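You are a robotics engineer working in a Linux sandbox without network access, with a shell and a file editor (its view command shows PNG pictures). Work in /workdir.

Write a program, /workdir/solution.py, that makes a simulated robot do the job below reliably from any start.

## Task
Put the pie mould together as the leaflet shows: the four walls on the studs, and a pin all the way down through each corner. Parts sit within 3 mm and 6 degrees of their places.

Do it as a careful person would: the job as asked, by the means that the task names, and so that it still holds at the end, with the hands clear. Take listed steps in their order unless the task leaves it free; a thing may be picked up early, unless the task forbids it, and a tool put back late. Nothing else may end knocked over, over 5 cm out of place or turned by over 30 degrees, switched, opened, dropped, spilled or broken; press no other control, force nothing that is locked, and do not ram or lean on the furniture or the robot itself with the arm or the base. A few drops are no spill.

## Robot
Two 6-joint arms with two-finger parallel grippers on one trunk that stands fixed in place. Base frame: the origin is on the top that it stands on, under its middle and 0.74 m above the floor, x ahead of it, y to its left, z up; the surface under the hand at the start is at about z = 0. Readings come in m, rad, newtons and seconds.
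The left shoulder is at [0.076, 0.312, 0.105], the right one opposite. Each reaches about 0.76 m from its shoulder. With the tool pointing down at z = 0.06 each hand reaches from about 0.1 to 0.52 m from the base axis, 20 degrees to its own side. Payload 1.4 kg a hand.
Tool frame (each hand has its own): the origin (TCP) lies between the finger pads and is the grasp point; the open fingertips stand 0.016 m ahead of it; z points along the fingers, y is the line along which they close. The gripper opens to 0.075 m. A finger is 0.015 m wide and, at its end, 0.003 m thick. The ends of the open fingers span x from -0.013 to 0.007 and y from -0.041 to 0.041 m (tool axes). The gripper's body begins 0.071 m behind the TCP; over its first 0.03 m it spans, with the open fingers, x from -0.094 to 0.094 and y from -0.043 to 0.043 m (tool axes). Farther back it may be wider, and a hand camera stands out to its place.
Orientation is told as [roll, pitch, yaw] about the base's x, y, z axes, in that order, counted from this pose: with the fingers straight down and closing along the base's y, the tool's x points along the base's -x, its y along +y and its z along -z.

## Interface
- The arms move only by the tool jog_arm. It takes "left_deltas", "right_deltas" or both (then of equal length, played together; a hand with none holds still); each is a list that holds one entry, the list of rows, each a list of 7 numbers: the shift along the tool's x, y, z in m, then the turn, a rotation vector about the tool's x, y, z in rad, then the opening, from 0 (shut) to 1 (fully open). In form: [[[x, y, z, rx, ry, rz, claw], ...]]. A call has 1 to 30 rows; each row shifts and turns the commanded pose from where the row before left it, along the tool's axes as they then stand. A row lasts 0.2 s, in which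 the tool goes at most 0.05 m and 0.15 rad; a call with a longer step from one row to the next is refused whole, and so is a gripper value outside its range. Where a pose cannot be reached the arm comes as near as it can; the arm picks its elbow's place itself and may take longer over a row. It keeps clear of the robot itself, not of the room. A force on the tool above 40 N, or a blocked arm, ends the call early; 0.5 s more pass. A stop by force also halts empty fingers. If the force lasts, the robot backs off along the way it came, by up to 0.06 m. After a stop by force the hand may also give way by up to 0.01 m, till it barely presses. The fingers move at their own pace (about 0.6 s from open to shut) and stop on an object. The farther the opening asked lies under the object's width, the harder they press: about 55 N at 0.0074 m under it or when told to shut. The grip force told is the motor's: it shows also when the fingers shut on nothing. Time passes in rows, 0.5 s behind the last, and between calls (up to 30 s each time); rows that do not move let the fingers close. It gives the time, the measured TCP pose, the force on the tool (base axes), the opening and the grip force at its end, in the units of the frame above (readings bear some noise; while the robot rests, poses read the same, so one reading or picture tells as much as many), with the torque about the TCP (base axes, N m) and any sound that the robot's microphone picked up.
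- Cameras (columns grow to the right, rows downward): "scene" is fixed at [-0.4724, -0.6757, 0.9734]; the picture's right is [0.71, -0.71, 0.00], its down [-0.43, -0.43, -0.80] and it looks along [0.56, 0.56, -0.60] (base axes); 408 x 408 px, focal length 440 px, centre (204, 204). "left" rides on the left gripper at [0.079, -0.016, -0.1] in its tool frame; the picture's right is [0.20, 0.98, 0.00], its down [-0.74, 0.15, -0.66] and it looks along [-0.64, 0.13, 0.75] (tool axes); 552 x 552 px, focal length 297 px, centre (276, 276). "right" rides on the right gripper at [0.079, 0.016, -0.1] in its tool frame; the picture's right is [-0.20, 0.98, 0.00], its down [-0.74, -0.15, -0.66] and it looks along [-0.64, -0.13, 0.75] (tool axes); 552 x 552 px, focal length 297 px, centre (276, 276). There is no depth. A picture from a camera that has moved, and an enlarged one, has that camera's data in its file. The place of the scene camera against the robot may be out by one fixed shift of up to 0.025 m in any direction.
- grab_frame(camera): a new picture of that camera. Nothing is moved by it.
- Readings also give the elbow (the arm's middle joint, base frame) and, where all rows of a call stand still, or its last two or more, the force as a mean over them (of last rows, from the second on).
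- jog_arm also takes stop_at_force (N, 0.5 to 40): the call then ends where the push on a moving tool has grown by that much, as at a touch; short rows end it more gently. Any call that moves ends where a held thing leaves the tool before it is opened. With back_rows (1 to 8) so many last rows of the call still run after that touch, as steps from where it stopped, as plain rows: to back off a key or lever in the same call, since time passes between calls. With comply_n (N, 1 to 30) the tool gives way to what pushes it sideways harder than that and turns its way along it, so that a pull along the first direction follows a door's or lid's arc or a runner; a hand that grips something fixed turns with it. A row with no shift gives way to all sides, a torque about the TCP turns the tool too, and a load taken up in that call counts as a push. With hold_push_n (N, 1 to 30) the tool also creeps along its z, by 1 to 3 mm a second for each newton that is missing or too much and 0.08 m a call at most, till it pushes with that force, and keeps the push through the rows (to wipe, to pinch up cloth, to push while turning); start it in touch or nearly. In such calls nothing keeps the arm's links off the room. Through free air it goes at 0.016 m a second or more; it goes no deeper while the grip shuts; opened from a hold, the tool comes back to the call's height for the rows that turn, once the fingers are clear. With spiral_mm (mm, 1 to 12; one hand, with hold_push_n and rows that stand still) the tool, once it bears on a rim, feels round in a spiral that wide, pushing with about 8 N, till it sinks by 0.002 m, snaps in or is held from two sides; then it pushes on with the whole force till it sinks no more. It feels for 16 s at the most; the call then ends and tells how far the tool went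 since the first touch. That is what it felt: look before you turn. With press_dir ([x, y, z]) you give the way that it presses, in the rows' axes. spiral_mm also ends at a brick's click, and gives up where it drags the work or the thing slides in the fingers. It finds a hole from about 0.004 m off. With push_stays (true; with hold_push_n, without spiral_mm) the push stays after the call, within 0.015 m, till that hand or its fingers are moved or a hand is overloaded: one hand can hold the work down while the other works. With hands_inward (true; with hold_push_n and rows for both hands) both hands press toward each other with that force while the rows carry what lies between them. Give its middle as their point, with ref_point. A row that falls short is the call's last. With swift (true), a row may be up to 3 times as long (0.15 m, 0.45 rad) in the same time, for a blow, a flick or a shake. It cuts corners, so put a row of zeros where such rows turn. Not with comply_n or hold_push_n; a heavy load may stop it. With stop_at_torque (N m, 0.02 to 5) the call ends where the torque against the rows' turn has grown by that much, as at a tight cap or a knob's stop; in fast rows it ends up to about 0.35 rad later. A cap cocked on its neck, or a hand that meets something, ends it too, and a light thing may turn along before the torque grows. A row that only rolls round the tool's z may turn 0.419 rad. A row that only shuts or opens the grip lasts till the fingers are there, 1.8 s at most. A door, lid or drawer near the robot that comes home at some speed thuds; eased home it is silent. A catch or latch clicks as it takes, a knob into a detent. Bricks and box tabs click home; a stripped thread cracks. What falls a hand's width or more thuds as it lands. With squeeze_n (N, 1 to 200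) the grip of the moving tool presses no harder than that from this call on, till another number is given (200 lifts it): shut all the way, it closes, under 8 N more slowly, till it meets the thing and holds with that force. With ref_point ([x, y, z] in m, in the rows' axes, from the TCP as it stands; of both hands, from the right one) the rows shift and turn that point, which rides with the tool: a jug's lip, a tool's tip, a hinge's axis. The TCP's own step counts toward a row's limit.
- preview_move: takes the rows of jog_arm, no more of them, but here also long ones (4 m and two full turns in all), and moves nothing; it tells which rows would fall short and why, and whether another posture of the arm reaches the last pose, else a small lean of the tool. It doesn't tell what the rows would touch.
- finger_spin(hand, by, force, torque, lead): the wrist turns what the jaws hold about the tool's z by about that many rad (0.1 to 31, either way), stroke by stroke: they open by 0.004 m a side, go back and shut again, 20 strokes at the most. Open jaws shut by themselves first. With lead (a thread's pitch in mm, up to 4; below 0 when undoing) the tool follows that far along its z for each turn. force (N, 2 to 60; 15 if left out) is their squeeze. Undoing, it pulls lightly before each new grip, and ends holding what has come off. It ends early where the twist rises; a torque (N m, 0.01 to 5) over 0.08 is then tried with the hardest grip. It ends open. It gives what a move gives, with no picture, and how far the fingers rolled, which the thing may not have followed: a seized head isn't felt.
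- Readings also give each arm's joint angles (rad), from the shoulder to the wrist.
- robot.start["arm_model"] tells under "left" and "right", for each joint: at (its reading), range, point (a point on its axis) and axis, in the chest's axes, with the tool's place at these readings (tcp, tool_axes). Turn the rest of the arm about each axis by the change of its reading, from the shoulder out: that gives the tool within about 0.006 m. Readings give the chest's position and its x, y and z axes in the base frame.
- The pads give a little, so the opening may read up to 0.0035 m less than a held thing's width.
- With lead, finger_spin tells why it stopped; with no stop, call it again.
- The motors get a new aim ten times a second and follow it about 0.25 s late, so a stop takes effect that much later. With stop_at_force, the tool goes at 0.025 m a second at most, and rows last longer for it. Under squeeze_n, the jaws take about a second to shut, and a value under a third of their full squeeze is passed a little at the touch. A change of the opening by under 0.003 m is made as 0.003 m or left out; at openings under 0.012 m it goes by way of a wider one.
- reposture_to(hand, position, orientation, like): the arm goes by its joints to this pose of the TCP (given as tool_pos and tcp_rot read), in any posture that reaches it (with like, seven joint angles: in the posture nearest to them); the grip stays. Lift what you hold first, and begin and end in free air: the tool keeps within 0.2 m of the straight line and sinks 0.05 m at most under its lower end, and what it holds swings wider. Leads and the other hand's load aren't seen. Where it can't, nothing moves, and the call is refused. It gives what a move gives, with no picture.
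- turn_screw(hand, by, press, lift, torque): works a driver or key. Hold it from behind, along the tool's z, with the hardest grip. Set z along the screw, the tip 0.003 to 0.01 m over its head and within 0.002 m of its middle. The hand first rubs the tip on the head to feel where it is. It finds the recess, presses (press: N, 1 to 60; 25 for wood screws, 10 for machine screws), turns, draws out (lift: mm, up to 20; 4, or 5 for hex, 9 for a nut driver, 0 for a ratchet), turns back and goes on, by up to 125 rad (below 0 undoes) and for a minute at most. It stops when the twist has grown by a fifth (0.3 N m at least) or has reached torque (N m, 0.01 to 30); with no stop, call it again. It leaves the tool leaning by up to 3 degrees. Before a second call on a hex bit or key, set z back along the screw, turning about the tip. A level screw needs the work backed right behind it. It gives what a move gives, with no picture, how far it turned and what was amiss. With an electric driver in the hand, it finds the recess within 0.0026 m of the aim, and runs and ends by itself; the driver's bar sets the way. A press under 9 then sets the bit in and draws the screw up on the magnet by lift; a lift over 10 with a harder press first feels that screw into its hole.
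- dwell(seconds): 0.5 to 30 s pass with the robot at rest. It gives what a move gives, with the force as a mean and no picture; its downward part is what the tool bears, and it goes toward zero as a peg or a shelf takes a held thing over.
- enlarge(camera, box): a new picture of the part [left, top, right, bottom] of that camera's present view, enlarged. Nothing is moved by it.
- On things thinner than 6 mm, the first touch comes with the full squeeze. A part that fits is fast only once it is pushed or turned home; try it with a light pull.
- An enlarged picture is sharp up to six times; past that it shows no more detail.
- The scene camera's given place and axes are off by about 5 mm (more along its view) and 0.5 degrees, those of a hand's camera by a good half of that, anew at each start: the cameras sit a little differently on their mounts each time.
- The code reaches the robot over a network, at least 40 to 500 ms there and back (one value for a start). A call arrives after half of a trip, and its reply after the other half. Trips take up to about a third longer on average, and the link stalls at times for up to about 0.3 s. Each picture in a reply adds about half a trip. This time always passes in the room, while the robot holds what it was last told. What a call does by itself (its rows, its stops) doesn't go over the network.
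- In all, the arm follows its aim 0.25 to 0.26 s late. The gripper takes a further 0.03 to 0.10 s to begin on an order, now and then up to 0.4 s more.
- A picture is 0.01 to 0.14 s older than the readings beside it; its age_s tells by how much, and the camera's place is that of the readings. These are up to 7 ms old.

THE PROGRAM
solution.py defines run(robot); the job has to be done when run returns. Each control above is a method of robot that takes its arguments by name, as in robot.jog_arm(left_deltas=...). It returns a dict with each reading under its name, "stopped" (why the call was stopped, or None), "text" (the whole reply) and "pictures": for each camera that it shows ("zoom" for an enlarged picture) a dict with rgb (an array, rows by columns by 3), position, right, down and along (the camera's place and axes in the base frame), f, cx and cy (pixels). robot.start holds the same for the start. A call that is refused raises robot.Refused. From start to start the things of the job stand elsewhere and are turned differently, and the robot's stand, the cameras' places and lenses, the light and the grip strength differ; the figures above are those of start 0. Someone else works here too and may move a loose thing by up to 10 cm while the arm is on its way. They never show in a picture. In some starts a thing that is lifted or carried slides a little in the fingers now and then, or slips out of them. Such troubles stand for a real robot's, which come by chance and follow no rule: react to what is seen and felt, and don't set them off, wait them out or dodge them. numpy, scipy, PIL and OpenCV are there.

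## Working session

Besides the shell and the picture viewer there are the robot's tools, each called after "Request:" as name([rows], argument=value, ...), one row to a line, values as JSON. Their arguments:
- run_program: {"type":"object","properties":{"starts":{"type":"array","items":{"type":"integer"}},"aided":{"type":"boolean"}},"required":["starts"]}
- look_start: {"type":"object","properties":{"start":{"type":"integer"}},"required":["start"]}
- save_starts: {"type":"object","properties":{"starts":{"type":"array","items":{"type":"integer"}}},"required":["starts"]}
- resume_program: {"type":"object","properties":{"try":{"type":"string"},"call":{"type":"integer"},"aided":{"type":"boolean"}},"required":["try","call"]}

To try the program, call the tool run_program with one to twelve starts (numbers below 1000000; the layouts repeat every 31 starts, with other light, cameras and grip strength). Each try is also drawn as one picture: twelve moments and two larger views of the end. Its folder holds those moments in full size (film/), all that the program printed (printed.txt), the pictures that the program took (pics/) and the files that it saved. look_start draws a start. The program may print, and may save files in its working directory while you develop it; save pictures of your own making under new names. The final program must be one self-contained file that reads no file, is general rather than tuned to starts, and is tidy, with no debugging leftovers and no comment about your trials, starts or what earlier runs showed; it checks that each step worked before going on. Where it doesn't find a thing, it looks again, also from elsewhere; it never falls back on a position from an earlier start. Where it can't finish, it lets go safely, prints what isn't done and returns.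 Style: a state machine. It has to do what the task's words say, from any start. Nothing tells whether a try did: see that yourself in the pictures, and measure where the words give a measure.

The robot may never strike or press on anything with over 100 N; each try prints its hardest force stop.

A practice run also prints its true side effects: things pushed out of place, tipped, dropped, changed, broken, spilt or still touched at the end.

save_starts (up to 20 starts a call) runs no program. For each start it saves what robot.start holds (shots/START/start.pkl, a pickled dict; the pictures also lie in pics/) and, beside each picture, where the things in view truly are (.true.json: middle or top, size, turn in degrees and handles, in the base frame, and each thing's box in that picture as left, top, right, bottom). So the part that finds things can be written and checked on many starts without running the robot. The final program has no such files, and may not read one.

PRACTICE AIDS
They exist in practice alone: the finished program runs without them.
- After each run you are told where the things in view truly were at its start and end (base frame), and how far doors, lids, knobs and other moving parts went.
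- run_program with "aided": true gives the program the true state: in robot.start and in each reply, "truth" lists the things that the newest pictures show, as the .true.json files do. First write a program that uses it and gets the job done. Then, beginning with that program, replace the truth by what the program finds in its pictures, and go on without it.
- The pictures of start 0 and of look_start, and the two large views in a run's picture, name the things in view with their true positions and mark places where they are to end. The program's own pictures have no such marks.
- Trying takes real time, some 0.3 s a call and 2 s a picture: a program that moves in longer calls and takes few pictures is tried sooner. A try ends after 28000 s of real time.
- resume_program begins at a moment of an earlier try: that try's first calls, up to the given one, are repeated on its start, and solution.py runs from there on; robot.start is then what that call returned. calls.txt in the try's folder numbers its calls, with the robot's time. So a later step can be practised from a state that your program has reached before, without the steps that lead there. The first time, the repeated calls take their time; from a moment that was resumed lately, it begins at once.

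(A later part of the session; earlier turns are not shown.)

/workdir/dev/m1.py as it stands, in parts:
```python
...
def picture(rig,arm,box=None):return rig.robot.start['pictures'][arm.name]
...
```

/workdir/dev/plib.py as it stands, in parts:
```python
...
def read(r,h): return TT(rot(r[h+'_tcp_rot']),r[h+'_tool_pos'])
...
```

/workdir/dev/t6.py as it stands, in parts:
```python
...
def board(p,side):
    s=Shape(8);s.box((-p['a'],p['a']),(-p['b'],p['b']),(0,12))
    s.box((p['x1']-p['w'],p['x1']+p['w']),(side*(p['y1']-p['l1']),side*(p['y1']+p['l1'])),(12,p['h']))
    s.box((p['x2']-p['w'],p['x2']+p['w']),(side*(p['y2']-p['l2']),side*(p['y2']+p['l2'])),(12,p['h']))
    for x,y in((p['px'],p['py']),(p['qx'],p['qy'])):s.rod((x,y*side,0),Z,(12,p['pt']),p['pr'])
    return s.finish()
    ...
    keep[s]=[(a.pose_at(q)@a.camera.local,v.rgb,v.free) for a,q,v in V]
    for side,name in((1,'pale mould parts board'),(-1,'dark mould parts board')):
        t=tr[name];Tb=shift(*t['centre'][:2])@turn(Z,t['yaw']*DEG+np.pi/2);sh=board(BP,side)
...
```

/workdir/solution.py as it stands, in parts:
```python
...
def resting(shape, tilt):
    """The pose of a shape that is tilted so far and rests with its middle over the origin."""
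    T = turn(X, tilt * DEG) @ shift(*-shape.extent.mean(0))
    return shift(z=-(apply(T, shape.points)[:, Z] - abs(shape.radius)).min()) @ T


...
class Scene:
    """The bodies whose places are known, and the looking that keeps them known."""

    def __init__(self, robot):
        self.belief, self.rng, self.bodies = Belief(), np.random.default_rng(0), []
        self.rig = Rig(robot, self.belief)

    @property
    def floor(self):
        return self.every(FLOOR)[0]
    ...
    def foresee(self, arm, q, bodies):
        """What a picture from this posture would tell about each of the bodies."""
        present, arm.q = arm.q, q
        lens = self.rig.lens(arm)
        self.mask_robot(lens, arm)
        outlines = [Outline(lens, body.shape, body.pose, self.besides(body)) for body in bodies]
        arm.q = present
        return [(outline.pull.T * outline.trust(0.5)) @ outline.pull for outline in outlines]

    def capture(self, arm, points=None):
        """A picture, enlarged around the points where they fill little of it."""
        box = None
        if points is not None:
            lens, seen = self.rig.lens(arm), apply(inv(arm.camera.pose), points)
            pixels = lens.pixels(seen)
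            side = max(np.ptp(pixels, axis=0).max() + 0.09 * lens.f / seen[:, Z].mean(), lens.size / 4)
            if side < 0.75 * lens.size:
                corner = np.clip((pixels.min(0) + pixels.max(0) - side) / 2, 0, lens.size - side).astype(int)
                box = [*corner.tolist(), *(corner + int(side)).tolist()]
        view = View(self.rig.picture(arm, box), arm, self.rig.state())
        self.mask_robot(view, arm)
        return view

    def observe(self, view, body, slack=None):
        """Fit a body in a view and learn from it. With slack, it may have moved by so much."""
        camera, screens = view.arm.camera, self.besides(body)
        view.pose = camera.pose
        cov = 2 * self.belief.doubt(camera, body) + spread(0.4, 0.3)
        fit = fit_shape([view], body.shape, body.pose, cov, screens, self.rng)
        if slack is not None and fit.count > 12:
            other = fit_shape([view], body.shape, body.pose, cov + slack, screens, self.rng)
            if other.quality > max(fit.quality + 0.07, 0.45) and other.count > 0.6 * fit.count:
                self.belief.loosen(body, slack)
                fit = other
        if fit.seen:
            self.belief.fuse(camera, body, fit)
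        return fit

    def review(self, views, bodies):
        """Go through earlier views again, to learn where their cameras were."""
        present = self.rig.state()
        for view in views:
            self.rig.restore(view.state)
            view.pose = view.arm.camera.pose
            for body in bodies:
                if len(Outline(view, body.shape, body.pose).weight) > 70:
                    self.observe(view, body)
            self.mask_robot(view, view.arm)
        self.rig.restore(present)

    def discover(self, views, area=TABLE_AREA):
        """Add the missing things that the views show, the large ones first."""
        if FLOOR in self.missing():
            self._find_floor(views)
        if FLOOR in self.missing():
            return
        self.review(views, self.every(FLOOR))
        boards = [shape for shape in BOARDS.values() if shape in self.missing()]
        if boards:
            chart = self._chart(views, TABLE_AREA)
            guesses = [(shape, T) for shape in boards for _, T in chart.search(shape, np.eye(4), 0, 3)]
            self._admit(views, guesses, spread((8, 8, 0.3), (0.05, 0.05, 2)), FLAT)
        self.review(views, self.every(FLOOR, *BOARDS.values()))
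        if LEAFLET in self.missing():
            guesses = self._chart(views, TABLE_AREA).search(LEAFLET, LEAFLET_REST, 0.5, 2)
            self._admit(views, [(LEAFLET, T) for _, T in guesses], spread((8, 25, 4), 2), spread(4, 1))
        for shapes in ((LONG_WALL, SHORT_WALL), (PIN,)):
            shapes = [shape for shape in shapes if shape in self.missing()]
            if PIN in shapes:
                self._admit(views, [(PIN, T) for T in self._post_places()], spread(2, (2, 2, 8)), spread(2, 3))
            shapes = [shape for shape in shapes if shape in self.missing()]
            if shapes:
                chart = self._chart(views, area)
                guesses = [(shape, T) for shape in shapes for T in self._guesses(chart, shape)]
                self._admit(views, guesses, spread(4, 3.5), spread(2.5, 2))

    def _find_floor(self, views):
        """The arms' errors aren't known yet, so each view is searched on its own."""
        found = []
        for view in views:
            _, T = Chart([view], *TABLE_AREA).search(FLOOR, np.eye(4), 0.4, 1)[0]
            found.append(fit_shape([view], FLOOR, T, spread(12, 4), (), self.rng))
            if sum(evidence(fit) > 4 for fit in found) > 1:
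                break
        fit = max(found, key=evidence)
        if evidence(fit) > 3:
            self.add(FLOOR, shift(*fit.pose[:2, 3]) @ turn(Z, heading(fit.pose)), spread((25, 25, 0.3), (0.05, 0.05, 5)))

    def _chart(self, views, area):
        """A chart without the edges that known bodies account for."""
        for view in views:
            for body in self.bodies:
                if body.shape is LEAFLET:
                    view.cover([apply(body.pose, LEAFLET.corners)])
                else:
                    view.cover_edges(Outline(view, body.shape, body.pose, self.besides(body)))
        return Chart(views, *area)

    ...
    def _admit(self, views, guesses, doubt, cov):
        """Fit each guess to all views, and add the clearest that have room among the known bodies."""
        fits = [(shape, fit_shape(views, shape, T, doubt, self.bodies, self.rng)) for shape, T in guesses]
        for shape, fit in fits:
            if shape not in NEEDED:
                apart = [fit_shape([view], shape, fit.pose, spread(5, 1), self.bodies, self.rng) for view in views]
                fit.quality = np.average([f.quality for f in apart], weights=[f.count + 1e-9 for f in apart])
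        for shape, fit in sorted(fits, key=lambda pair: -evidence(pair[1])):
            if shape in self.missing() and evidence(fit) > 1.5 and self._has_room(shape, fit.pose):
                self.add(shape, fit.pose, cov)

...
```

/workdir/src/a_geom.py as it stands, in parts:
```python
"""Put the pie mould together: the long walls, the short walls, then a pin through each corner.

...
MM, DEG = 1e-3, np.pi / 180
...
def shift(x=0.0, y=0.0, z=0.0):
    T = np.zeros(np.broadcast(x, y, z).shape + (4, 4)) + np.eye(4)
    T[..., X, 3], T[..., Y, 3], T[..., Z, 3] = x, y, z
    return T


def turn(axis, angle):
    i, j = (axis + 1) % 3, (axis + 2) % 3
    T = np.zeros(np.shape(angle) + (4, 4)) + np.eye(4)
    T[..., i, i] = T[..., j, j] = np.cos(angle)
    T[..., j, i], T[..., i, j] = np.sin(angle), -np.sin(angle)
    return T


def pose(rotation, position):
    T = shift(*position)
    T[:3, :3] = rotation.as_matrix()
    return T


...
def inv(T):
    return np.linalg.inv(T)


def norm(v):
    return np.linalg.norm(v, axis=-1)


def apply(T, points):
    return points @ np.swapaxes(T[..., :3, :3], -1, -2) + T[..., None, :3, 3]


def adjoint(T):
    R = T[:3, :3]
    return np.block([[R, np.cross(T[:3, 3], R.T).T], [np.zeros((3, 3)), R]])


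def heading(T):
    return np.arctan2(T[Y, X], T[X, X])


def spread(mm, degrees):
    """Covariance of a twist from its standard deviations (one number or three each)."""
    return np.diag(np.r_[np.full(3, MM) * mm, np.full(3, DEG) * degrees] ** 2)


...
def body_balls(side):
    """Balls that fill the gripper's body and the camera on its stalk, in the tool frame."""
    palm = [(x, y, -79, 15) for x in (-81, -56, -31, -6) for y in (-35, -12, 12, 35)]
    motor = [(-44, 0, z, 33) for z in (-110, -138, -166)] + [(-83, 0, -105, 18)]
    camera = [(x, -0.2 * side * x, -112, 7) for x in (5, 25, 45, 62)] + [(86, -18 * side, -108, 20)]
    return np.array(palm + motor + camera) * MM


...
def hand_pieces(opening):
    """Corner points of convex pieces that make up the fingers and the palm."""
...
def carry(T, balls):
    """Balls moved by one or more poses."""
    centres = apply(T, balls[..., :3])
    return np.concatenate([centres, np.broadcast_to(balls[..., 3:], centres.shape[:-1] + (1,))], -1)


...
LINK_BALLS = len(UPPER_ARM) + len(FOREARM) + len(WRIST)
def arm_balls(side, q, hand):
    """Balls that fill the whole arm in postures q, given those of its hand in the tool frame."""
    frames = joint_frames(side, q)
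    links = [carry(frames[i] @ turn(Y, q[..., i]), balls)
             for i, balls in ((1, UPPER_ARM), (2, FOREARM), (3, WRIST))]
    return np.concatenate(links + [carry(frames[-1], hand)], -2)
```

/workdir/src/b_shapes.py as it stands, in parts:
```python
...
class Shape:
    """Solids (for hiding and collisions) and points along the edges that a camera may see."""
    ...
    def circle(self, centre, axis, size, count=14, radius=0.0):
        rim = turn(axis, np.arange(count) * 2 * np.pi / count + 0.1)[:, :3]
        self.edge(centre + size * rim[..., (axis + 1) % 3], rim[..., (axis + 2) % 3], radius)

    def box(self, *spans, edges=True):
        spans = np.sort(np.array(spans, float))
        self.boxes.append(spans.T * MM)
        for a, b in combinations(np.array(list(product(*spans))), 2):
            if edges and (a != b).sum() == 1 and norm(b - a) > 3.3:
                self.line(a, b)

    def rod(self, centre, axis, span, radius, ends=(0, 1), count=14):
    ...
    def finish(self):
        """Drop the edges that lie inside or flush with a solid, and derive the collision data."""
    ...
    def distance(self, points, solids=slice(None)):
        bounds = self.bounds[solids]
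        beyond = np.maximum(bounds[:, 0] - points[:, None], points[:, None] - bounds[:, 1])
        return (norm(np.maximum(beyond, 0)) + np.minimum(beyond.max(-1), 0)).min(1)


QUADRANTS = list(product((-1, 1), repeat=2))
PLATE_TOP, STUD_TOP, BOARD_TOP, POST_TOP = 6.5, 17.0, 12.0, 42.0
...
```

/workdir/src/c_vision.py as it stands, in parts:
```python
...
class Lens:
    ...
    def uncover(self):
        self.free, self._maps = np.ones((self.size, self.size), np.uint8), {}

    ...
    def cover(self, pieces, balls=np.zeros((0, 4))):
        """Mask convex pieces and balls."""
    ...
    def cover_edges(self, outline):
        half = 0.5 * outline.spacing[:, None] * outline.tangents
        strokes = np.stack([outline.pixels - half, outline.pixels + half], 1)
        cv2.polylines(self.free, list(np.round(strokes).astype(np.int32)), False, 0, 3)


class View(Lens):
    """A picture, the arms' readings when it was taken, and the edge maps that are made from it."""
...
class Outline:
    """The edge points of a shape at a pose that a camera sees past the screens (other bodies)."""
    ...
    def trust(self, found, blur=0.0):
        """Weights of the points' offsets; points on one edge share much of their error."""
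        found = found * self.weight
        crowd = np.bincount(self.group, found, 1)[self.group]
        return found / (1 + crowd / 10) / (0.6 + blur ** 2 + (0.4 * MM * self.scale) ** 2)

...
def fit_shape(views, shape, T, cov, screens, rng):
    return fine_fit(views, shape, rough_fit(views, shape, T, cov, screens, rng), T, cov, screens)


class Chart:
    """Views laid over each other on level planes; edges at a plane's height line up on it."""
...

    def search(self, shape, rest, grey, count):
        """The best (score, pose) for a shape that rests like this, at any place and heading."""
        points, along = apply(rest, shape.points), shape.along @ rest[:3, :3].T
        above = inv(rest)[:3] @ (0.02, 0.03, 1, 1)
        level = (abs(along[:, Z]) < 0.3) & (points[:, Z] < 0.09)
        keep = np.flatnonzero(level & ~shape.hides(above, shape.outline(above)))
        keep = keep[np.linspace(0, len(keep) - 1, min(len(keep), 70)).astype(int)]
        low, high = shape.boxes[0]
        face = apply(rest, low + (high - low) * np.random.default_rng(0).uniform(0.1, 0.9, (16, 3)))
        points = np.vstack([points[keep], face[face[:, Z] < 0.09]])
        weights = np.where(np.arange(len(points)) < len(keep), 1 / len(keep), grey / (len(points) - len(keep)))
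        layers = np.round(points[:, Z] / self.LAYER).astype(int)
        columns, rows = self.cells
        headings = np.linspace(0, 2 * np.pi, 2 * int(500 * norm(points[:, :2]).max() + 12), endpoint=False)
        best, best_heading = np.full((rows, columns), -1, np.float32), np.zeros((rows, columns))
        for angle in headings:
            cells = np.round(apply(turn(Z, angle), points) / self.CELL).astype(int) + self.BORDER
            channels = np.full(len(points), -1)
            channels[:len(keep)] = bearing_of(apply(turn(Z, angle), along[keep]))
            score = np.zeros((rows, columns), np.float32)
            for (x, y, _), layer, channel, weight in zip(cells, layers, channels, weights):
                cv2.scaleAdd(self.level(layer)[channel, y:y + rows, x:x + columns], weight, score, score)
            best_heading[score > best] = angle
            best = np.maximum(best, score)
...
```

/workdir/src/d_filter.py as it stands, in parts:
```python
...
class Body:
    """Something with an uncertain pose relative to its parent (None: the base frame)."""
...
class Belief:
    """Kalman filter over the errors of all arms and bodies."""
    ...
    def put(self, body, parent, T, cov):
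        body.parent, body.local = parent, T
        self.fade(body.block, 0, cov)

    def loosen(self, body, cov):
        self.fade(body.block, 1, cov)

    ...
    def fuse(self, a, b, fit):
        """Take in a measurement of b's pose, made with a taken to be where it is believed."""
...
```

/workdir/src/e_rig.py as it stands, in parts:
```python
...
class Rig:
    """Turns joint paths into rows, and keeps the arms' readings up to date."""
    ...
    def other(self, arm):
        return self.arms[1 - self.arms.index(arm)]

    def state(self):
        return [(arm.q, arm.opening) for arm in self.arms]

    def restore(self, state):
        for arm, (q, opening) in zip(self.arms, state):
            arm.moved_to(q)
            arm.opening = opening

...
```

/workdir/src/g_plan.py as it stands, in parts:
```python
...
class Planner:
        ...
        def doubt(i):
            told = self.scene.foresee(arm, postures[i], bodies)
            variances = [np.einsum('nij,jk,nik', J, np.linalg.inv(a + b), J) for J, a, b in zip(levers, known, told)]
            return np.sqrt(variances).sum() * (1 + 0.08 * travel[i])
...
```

View /workdir/tmp/a.png

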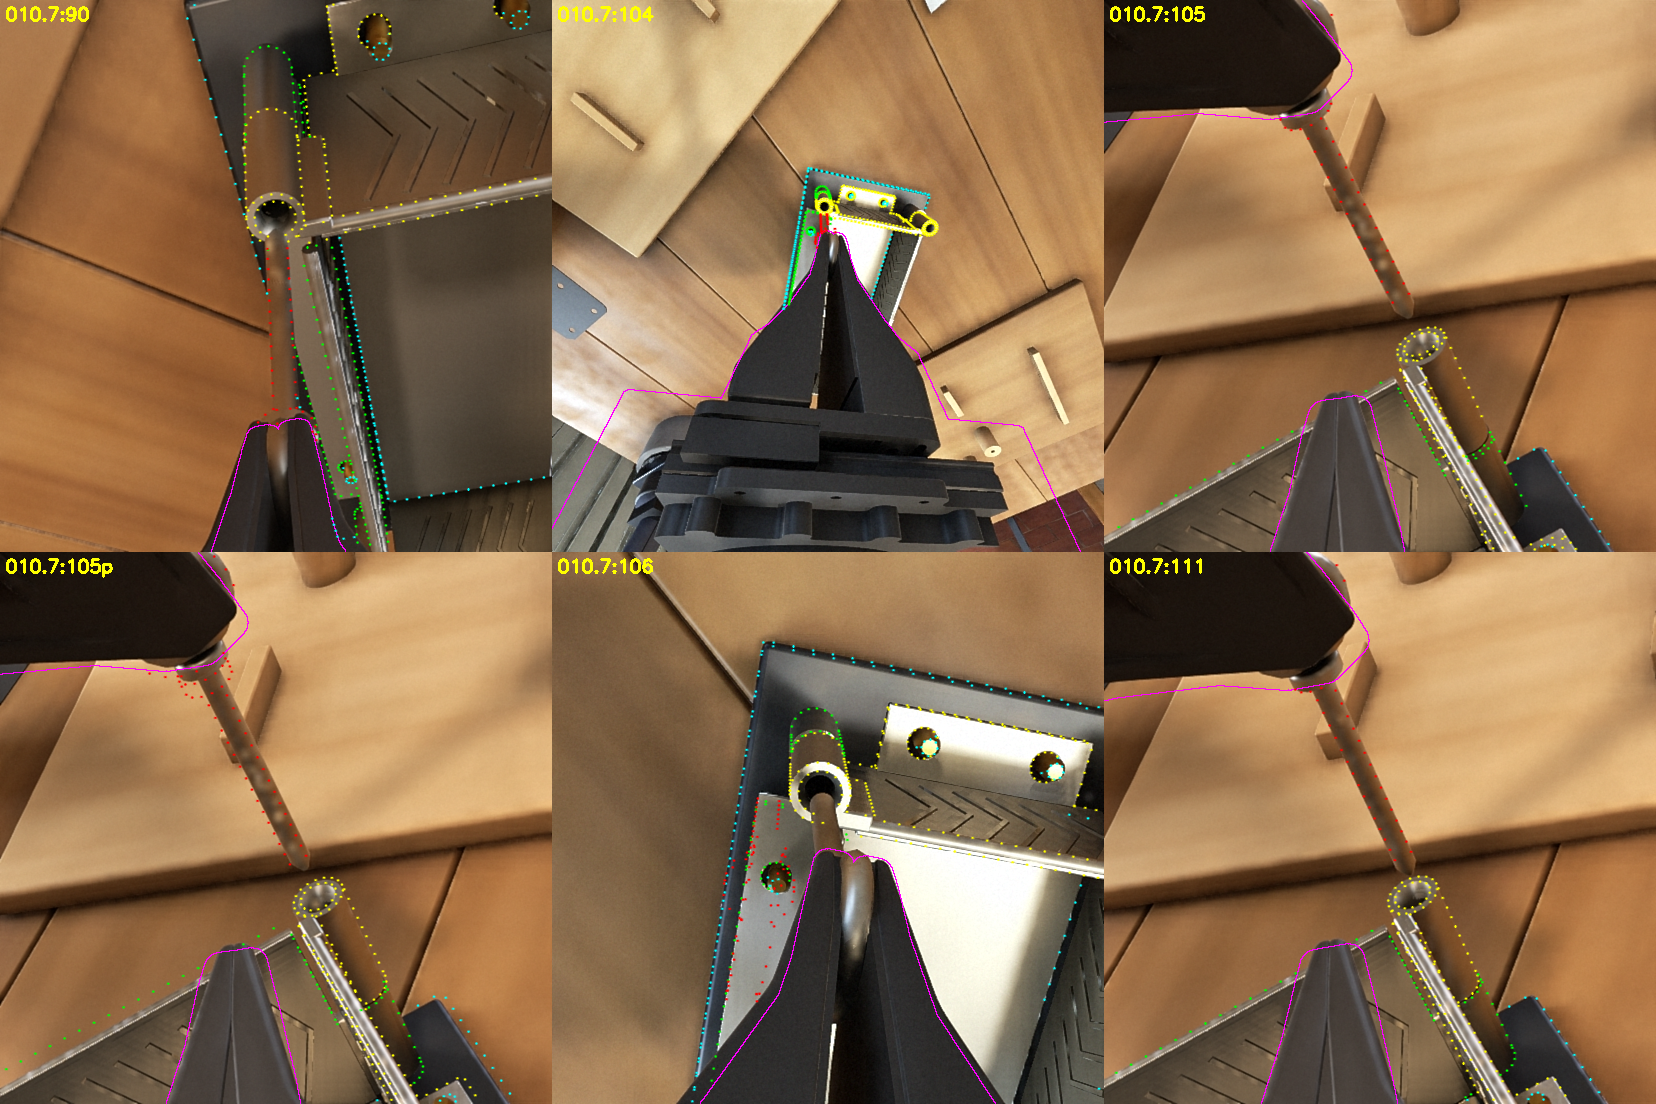

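```bash
cd /workdir; cp -r src tmp/src_010; python - <<'E'
import re
p='src/b_shapes.py';s=open(p).read()
i=s.index('QUADRANTS = list')
s=s[:i]+'''class Assembly:
    """A body and those that are fixed to it, taken as one shape."""
    outline = Shape.outline

    def __init__(self, base, parts):
        self.members = [(base.shape, np.eye(4))] + [(part.shape, part.local) for part in parts]
        self.step = base.shape.step
        self.points = np.vstack([apply(T, shape.points) for shape, T in self.members])
        self.along = np.vstack([shape.along @ T[:3, :3].T for shape, T in self.members])
        self.radius = np.concatenate([shape.radius for shape, _ in self.members])
        self.group = np.concatenate([shape.group + 100 * i for i, (shape, _) in enumerate(self.members)])

    def hides(self, eye, points):
        return np.any([shape.hides(apply(inv(T), eye[None])[0], apply(inv(T), points))
                       for shape, T in self.members], 0)


QUADRANTS = list(product((-1, 1), repeat=2))
PLATE_TOP, STUD_TOP, BOARD_TOP, POST_TOP = 6.5, 17.0, 12.0, 42.0
WALL_TOP, FLANGE_WIDTH, HOLE_OUT, KNUCKLE_OUT = 62.2, 17.1, 9.3, 6.1
CORNER, POSTS = (98.5, 43.0), ((-40, 35), (-80, 85.3))
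PIN_TIP, PIN_COLLAR, PIN_SEAT = -67.0, -14.3, 81.5


def floor_shape():
    shape = Shape(5)
    shape.box((-116.2, 116.2), (-59.3, 59.3), (0, PLATE_TOP))
    shape.box((-89.1, 89.1), (-33.7, 33.7), (PLATE_TOP, 9.5))
    for (i, j), (x, y) in product(QUADRANTS, ((60, 46.1), (101.7, 16))):
        shape.rod((i * x, j * y, 0), Z, (PLATE_TOP, STUD_TOP - 2.5), 2.9, ends=())
        shape.circle((i * x, j * y, STUD_TOP), Z, 2.0, 8)
    return shape.finish()


def wall_shape(length, flange, hole, knuckle, knuckle_span, step):
    """x runs along the wall, y outward to the flange, z up from its foot; lengths are halves."""
    shape = Shape(step)
    shape.box((-length, length), (-1.1, 0.3), (0, WALL_TOP - 1.5))
    shape.box((-flange, flange), (0, FLANGE_WIDTH), (0, 2.7))
    shape.rod((0, 0.4, WALL_TOP - 1.5), X, (1 - length, length - 1), 1.55, ends=())
    for i in (-1, 1):
        for z in (0, 2.7):
            shape.circle((i * hole, HOLE_OUT, z), Z, 3.8)
        shape.rod((i * knuckle, KNUCKLE_OUT, 0), Z, knuckle_span, 6, count=18)
        shape.circle((i * knuckle, KNUCKLE_OUT, knuckle_span[1]), Z, 4.3)
        shape.box((i * (knuckle - 11.6), i * (knuckle - 4)), (-0.2, 3.4), knuckle_span)
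    return shape.finish()


def pin_shape():
    """The origin is the ring's middle, z points up the pin and y through the ring."""
    shape = Shape(3)
    shape.rod((0, 0, 0), Z, (PIN_TIP + 3, PIN_COLLAR), 2, ends=())
    shape.rod((0, 0, 0), Z, (PIN_COLLAR, PIN_COLLAR + 3), 5.1)
    for radius in (-1.95, 1.95):
        shape.circle((0, 0, 0), Y, 9.9, 24, radius)
    for i in (-1, 1):
        shape.box((i * 8.5, i * 11.3), (-1.5, 1.5), (-4, 4), edges=False)
        shape.box((-4, 4), (-1.5, 1.5), (i * 8.5, i * 11.3), edges=False)
    return shape.finish()


def board_shape(hand):
    """A board with two rails and two posts; the two boards are mirror images."""
    shape = Shape(8)
    shape.box((-145, 145), (-130, 130), (0, BOARD_TOP))
    shape.box((62.6, 70), (-75, 75), (BOARD_TOP, 24))
    shape.box((-53.9, -46.5), (-81.3 * hand, -29.3 * hand), (BOARD_TOP, 24))
    for x, y in POSTS:
        shape.rod((x, y * hand, 0), Z, (BOARD_TOP, POST_TOP), 11)
    return shape.finish()


def leaflet_shape():
    """The leaflet's face, leaning back toward x, with z up along it."""
    shape = Shape(14)
    shape.box((0, 3), (-210, 210), (0, 297))
    shape.box((3, 40), (-210, 210), (0, 297), edges=False)
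    return shape.finish()


FLOOR, PIN, LEAFLET = floor_shape(), pin_shape(), leaflet_shape()
LEAFLET_REST = shift(z=5 * MM) @ turn(Y, 28 * DEG)
BOARDS = {hand: board_shape(hand) for hand in (1, -1)}
LONG_WALL = wall_shape(89.2, 81.9, 60, CORNER[X], (0, 29.9), 4)
SHORT_WALL = wall_shape(34.4, 26.4, 16, CORNER[Y], (31, 62), 3)
WALLS = (LONG_WALL, SHORT_WALL)


def wall_slots(headings, out):
    return turn(Z, np.array(headings) * DEG) @ shift(0, (out - KNUCKLE_OUT) * MM, PLATE_TOP * MM)


# Where the parts belong in the mould floor's frame, and where the pins wait in a board's frame.
SLOTS = {LONG_WALL: wall_slots((0, 180), CORNER[Y]), SHORT_WALL: wall_slots((90, 270), CORNER[X]),
         PIN: shift(*(np.array(QUADRANTS) * CORNER * MM).T, PIN_SEAT * MM)}
STANDS = {shape: shift(*(np.array(POSTS) * (1, hand) * MM).T, (BOARD_TOP - PIN_TIP) * MM) @ turn(Z, np.pi / 2)
          for hand, shape in BOARDS.items()}
# The points of a part that are lined up on its way down, and those that show that it sits.
AIM_POINTS = {LONG_WALL: np.array([(-75, HOLE_OUT, 0), (75, HOLE_OUT, 0), (0, 0, 30)]) * MM,
              SHORT_WALL: np.array([(-25, HOLE_OUT, 0), (25, HOLE_OUT, 0), (0, 0, 35)]) * MM,
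              PIN: np.array([(0, 0, PIN_TIP), (0, 0, -40)]) * MM}
SEAT_POINTS = {**AIM_POINTS, PIN: np.array([(0, 0, PIN_COLLAR)]) * MM}
'''
open(p,'w').write(s)
E
cat dev/b2.py | head -30; grep -n "KEY_POINTS" dev/*.py | cut -c1-80
```

```text
exec(open('/workdir/dev/lib.py').read())
import random
def bundle(fn,p,free,obs,its=6,prior=1.0):
    p=dict(p);pose_cov=spread(2,1.5)
    for it in range(its):
        sh=fn(p);Hs=np.eye(len(free))/prior**2;bs=np.zeros(len(free));qs=[];dS=[]
        for k in free:
            s2=fn(dict(p,**{k:p[k]+1e-3}));dS.append(s2 if len(s2.points)==len(sh.points) else sh)
        for o in obs:
            v,T,sc,P=o;f=fine_fit([v],sh,T,P,pose_cov,sc);o[1]=T=f.pose;qs.append(f.quality);L=Outline(v,sh,T,sc)
            if len(L.weight)<8:continue
            blur=max(2.0-0.3*it,0.9)*max(1,0.3e-3*np.median(L.scale));off,st,cl=L.peaks(v,int(3*blur+1));m=st*np.exp(-.5*(off/blur)**2);t=m.sum(1)+1e-9;w=L.trust(cl*t/(t+.15));y=(m*off).sum(1)/t
            C=inv(v.pose)@T;eye=inv(C)[:3,3];u=v.pixels(apply(C,sh.outline(eye)));k=cdist(L.pixels,u).argmin(1)
            B=np.array([((v.pixels(apply(C,s2.outline(eye)[k]))-L.pixels)*L.normals).sum(1)/1e-3 for s2 in dS]).T;A=L.pull
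            AA=(A.T*w)@A+np.linalg.inv(pose_cov);AB=(A.T*w)@B;G=np.linalg.solve(AA,AB);Hs+=(B.T*w)@B-AB.T@G;bs+=(B.T*w)@y-G.T@((A.T*w)@y)
        d=np.linalg.solve(Hs,bs)
        for k,x in zip(free,d):p[k]+=x*1.3
        if it in(0,its-1):print('q %.3f'%np.mean(qs),{k:round(float(p[k]),2) for k in free},flush=True)
    return p
def gather(shape,n,minn,minq=.45,minf=0,runs=('010_start1','010_start7','010_start8','010_start16')):
    c=[(d,o) for r in runs for d in loadrun(r)[14:] for o in d['obs'] if SH[o['shape']] is shape and o['n']>minn and o['q']>minq and d['f']>minf]
    random.seed(0);random.shuffle(c);return [[getview(d,o['cam']),o['pose'],scr(o),o['pose']] for d,o in c[:n]]
def floor(p):
    s=Shape(5);s.box((-p['a'],p['a']),(-p['b'],p['b']),(p['z0'],PLATE_TOP));s.box((-p['c'],p['c']),(-p['d'],p['d']),(PLATE_TOP,p['h']))
    for (i,j),(x,y) in product(QUADRANTS,((p['x1'],p['y1']),(p['x2'],p['y2']))):
        s.rod((i*x,j*y,0),Z,(PLATE_TOP,p['t']-2.5),p['r'],ends=());s.circle((i*x,j*y,p['t']),Z,p['r2'],8)
    return s.finish()
def wall(p,step):
    s=Shape(step);s.box((-p['L'],p['L']),(p['y0'],p['y1']),(0,p['zr']));s.box((-p['F'],p['F']),(0,p['W']),(0,p['ft']));s.rod((0,p['yr'],p['zr']),X,(1-p['L'],p['L']-1),p['rr'],ends=())
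    for i in(-1,1):
```

```bash
cd /workdir; cat > src/f_scene.py <<'E'


# ------------------------------------------------------------------ finding and following things

NEEDED = {LONG_WALL: 2, SHORT_WALL: 2, PIN: 4}
NAMES = {FLOOR: 'mould floor', LONG_WALL: 'long wall', SHORT_WALL: 'short wall', PIN: 'pin',
         LEAFLET: 'leaflet', **{shape: 'parts board' for shape in STANDS}}
TILTS = {LONG_WALL: (0, 90, -100), SHORT_WALL: (0, 90, -95), PIN: (93,)}
TABLE_AREA = np.array([(0.08, -0.62), (0.68, 0.72)])
FINEST_ZOOM = 3 / MM

# How far a part may be off when it sits in its place, when it has just been let go there and when
# it has jammed; how a thing may be pushed over the table, and how it may slide between the pads.
SEATED = {LONG_WALL: spread((0.6, 0.6, 0.15), (0.5, 0.1, 0.6)),
          SHORT_WALL: spread((0.6, 0.6, 0.15), (0.8, 0.3, 1.8)), PIN: spread((0.9, 0.9, 0.3), (1, 1, 8))}
LET_GO, JAMMED = spread(1.2, 2), spread(3, 4)
PUSHED, SLID = spread((8, 8, 0.3), (0.1, 0.1, 6)), spread((3.5, 0.1, 3.5), (0.2, 6, 0.2))


def resting(shape, tilt):
    """The pose of a shape that is tilted so far and rests with its middle over the origin."""
    T = turn(X, tilt * DEG) @ shift(*-shape.extent.mean(0))
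    return shift(z=-(apply(T, shape.points)[:, Z] - abs(shape.radius)).min()) @ T


def corners(body):
    return apply(body.pose, body.shape.corners)


def evidence(fit):
    return (fit.quality - 0.33) * np.sqrt(fit.count)


class Scene:
    """The bodies whose places are known, and the looking that keeps them known."""

    def __init__(self, robot):
        self.belief, self.rng = Belief(), np.random.default_rng(0)
        self.rig, self.bodies, self.lost = Rig(robot, self.belief), [], []

    @property
    def floor(self):
        return self.every(FLOOR)[0]

    def every(self, *shapes):
        return [body for body in self.bodies if body.shape in shapes]

    def besides(self, *bodies):
        return [body for body in self.bodies if body not in bodies]

    def fitted(self):
        return [body for body in self.bodies if body.slot is not None]

    def missing(self):
        return [shape for shape in NAMES if len(self.every(shape)) < NEEDED.get(shape, 1)]

    def free_slots(self, shape):
        taken = [part.slot for part in self.every(shape)]
        return [slot for slot in range(NEEDED[shape]) if slot not in taken]

    def add(self, shape, T, cov):
        self.bodies.append(Body(self.belief, None, T, cov, shape))
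        return self.bodies[-1]

    def forget(self, part):
        self.bodies.remove(part)
        self.lost.append((part.shape, part.pose))

    def berth(self, part, holder, places, lenience):
        """Which of the places in the holder's frame the part is at, if any."""
        points = SEAT_POINTS[part.shape]
        misses = apply(inv(holder.pose) @ part.pose, points) - apply(places, points)
        misses[..., Z] *= np.where(misses[..., Z] < 0, 0.4, 1)
        found = np.flatnonzero((norm(misses / (2.8 * MM, 2.8 * MM, 2 * MM)) < lenience).all(1))
        return int(found[0]) if len(found) else None

    def seat(self, part, lenience=1.0):
        """Tie a part to the slot or the post in which it is seen to sit."""
        holders = [(self.floor, SLOTS[part.shape])]
        holders += [(board, STANDS[board.shape]) for board in self.every(*STANDS) if part.shape is PIN]
        for holder, places in holders:
            index = self.berth(part, holder, places, lenience)
            if index is not None:
                spin = heading(inv(holder.pose @ places[index]) @ part.pose) * (part.shape is PIN)
                self.belief.put(part, holder, places[index] @ turn(Z, spin), SEATED[part.shape])
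                part.slot = index if holder is self.floor else None

    def hinge_walls(self, place):
        """The fitted walls whose knuckles take a pin at this place."""
        return [wall for wall in self.fitted() if wall.shape in WALLS and (inv(wall.local) @ place)[Y, 3] > 0]

    def lead_in(self, place, walls):
        """How far beside its place a pin meets the knuckles of these walls, as they stand."""
        offsets = []
        for wall in walls:
            along, up = (CORNER[Y], WALL_TOP) if wall.shape is SHORT_WALL else (CORNER[X], WALL_TOP / 2)
            mouths = apply(wall.local, np.array([(x, KNUCKLE_OUT, up) for x in (-along, along)]) * MM)
            offsets.append(min(mouths[:, :2] - place[:2, 3], key=norm))
        return np.mean(offsets, 0) if offsets else np.zeros(2)

    # Following known things.

    def mask_robot(self, lens, arm):
        lens.pose = arm.camera.pose
        lens.uncover()
        for each in self.rig.arms:
            links = arm_balls(each.side, each.q + each.error, body_balls(each.side))
            lens.cover([apply(each.pose, piece) for piece in hand_pieces(each.opening)],
                       carry(each.stand.pose, links[:LINK_BALLS] if each is arm else links))

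    def looks_of(self, body):
        """The shape to match for a body, and the bodies that may hide it."""
        parts = self.fitted() if body.shape is FLOOR else []
        return Assembly(body, parts) if parts else body.shape, self.besides(body, *parts)

    def foresee(self, arm, q, bodies):
        """What a picture from this posture would tell about each of the bodies."""
        present, arm.q = arm.q, q
        lens = self.rig.lens(arm)
        self.mask_robot(lens, arm)
        outlines = [Outline(lens, body.shape, body.pose, self.besides(body)) for body in bodies]
        arm.q = present
        return [(outline.pull.T * outline.trust(0.5)) @ outline.pull for outline in outlines]

    def capture(self, arm, points=None):
        """A picture, enlarged around the points where they fill little of it."""
        box = None
        if points is not None:
            lens, seen = self.rig.lens(arm), apply(inv(arm.camera.pose), points)
            pixels, scale = lens.pixels(seen), lens.f / max(seen[:, Z].mean(), 0.05)
            side = max(np.ptp(pixels, axis=0).max() + 0.09 * scale, lens.size * scale / FINEST_ZOOM)
            if side < 0.75 * lens.size:
                corner = np.clip((pixels.min(0) + pixels.max(0) - side) / 2, 0, lens.size - side).astype(int)
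                box = [*corner.tolist(), *(corner + int(side)).tolist()]
        view = View(self.rig.picture(arm, box), arm, self.rig.state())
        self.mask_robot(view, arm)
        return view

    def observe(self, view, body, may_move=True):
        """Fit a body in a view and learn from it."""
        camera, (shape, screens) = view.arm.camera, self.looks_of(body)
        view.pose = camera.pose
        slack = self._slack(view, body) if may_move else None
        if slack is not None and body.parent in self.rig.arms:
            self.belief.loosen(body, slack / 100)
        cov = 2 * self.belief.doubt(camera, body) + spread(0.4, 0.3)
        fit = fit_shape([view], shape, body.pose, cov, screens, self.rng)
        if slack is not None and fit.count > 12 and fit.quality < 0.66:
            near = fit_shape([view], shape, body.pose, cov + slack, screens, self.rng)
            rivals = [near] if near.quality > max(fit.quality + 0.07, 0.45) else []
            if max(fit.quality, near.quality) < 0.55:
                far = [fit_shape([view], shape, T, cov + slack / 2, screens, self.rng)
                       for T in self._far_guesses(view, body)]
                rivals += [other for other in far if other.quality > max(fit.quality + 0.12, 0.5)
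                           and other.count > 0.3 * len(body.shape.points)
                           and self._has_room(body.shape, other.pose, screens)]
            rivals = [other for other in rivals if other.count > 0.6 * fit.count]
            if rivals:
                fit = max(rivals, key=evidence)
                body.local = body.local @ inv(body.pose) @ fit.pose
                self.belief.loosen(body, slack)
        if fit.seen:
            self.belief.fuse(camera, body, fit)
        return fit

    def _slack(self, view, body):
        """How a body may have moved since it was last seen, if the view can tell."""
        if body.parent is None:
            return transfer(PUSHED, inv(body.pose) @ shift(*corners(body).mean(0)))
        if body.parent in self.rig.arms:
            return None if body.shape is PIN and body.parent is view.arm else transfer(SLID, inv(body.local))
        return JAMMED if body.parent is self.floor and body.slot is None else None

    def _far_guesses(self, view, body):
        """Where a body may be that has swung in the fingers or was moved by someone."""
        if body.parent in self.rig.arms:
            return body.parent.pose @ turn(Y, np.array([-40, -18, 18, 40]) * DEG) @ body.local
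        if body.parent is not None:
            return []
        centre = corners(body).mean(0)[:2]
        chart = Chart([view], centre - 0.13, centre + 0.13)
        return [T for _, T in chart.search(body.shape, shift(*-centre) @ body.pose, 0, 3, 75 * DEG)]

    # Finding missing things.

    def review(self, views, bodies, may_move=False):
        """Go through earlier views again, to learn where their cameras were."""
        present = self.rig.state()
        for view in views:
            self.rig.restore(view.state)
            view.pose = view.arm.camera.pose
            for body in bodies:
                if len(Outline(view, body.shape, body.pose).weight) > 70:
                    self.observe(view, body, may_move)
            self.mask_robot(view, view.arm)
        self.rig.restore(present)

    def discover(self, views):
        """Add the missing things that the views show, the large ones first."""
        known = FLOOR not in self.missing()
        if not known and not self._find_floor(views):
            return
        self.review(views, self.every(FLOOR, *STANDS), known)
        boards = [shape for shape in STANDS if shape in self.missing()]
        if boards:
            chart = self._chart(views)
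            guesses = [(shape, T) for shape in boards for _, T in chart.search(shape, np.eye(4), 0, 3)]
            self._admit(views, guesses, spread((8, 8, 0.3), (0.05, 0.05, 2)), 2 * PUSHED)
            self.review(views, self.every(FLOOR, *STANDS))
        if LEAFLET in self.missing():
            guesses = [(LEAFLET, T) for _, T in self._chart(views).search(LEAFLET, LEAFLET_REST, 0.5, 2)]
            self._admit(views, guesses, spread((8, 25, 4), 2), spread(4, 1))
        self._find_parts(views, WALLS)
        if PIN in self.missing():
            guesses = [(PIN, T) for board in self.every(*STANDS) for T in board.pose @ STANDS[board.shape]]
            self._admit(views, guesses, spread(2, (2, 2, 8)), spread(2, 3))
        self._find_parts(views, (PIN,))

    def _find_floor(self, views):
        """The arms' errors aren't known yet, so each view is searched on its own."""
        found = []
        for view in views:
            _, T = Chart([view], *TABLE_AREA).search(FLOOR, np.eye(4), 0.4, 1)[0]
            found.append(fit_shape([view], FLOOR, T, spread(12, 4), (), self.rng))
            if sum(evidence(fit) > 4 for fit in found) > 1:
                break
        fit = max(found, key=evidence)
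        if evidence(fit) > 3:
            T = shift(*fit.pose[:2, 3]) @ turn(Z, heading(fit.pose))
            return self.add(FLOOR, T, spread((25, 25, 0.3), (0.05, 0.05, 5)))

    def _find_parts(self, views, shapes):
        shapes = [shape for shape in shapes if shape in self.missing()]
        if not shapes:
            return
        chart, guesses = self._chart(views), [(shape, T) for shape, T in self.lost if shape in shapes][-2:]
        for shape in shapes:
            found = [guess for tilt, height in product(TILTS[shape], (0, BOARD_TOP * MM))
                     for guess in chart.search(shape, shift(z=height) @ resting(shape, tilt), 0, 4)]
            guesses += [(shape, T) for _, T in sorted(found, key=lambda guess: -guess[0])[:16]]
        self._admit(views, guesses, spread(4, 3.5), spread(2.5, 2))

    def _chart(self, views):
        """A chart without the edges that known bodies account for."""
        for view in views:
            for body in self.bodies:
                if body.shape is LEAFLET:
                    view.cover([corners(body)])
                else:
                    view.cover_edges(Outline(view, body.shape, body.pose, self.besides(body)))
        return Chart(views, *TABLE_AREA)

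    def _admit(self, views, guesses, doubt, cov):
        """Fit each guess to all views, and add the clearest that have room among the known bodies."""
        fits = [(shape, fit_shape(views, shape, T, doubt, self.bodies, self.rng)) for shape, T in guesses]
        for shape, fit in fits:
            if shape not in NEEDED:
                apart = [fit_shape([view], shape, fit.pose, spread(5, 1), self.bodies, self.rng)
                         for view in views]
                fit.quality = np.average([f.quality for f in apart], weights=[f.count + 1e-9 for f in apart])
        for shape, fit in sorted(fits, key=lambda pair: -evidence(pair[1])):
            if shape in self.missing() and evidence(fit) > 1.5 and self._has_room(shape, fit.pose, self.bodies):
                body = self.add(shape, fit.pose, cov)
                if shape in NEEDED:
                    self.seat(body, 2.5)

    def _has_room(self, shape, T, bodies):
        points = shape.points[shape.points[:, Z] > -0.025]
        for body in bodies:
            own = apply(inv(body.pose) @ T, points)
            low, high = body.shape.extent
            if body.shape is shape or shape not in NEEDED and body.shape not in NEEDED:
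                clash = ((own > low - 2 * MM) & (own < high + 2 * MM)).all(1)
            else:
                clash = body.shape.distance(own) < (MM if body.shape in NEEDED and body.slot is None else -3.5 * MM)
            if clash.mean() > 0.06:
                return False
        return shape not in NEEDED or apply(T, points)[:, Z].min() > -8 * MM
E
python - <<'E'
p='src/a_geom.py';s=open(p).read()
s=s.replace('''def heading(T):''','''def transfer(cov, T):
    """The covariance of a twist in the frame T, told in the frame that T is given in."""
    return adjoint(T) @ cov @ adjoint(T).T


def heading(T):''')
open(p,'w').write(s)
p='src/c_vision.py';s=open(p).read()
s=s.replace('''    def search(self, shape, rest, grey, count):
        """The best (score, pose) for a shape that rests like this, at any place and heading."""''','''    def search(self, shape, rest, grey, count, turning=np.pi):
        """The best (score, pose) for a shape that rests like this, anywhere and turned up to so far."""''')
s=s.replace('''        headings = np.linspace(0, 2 * np.pi, 2 * int(500 * norm(points[:, :2]).max() + 12), endpoint=False)
''','''        steps = 2 * int(turning * (160 * norm(points[:, :2]).max() + 4))
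''').replace("for angle in headings:","for angle in np.linspace(-turning, turning, steps, endpoint=False):")
open(p,'w').write(s)
E
```

```text
(no output)
```

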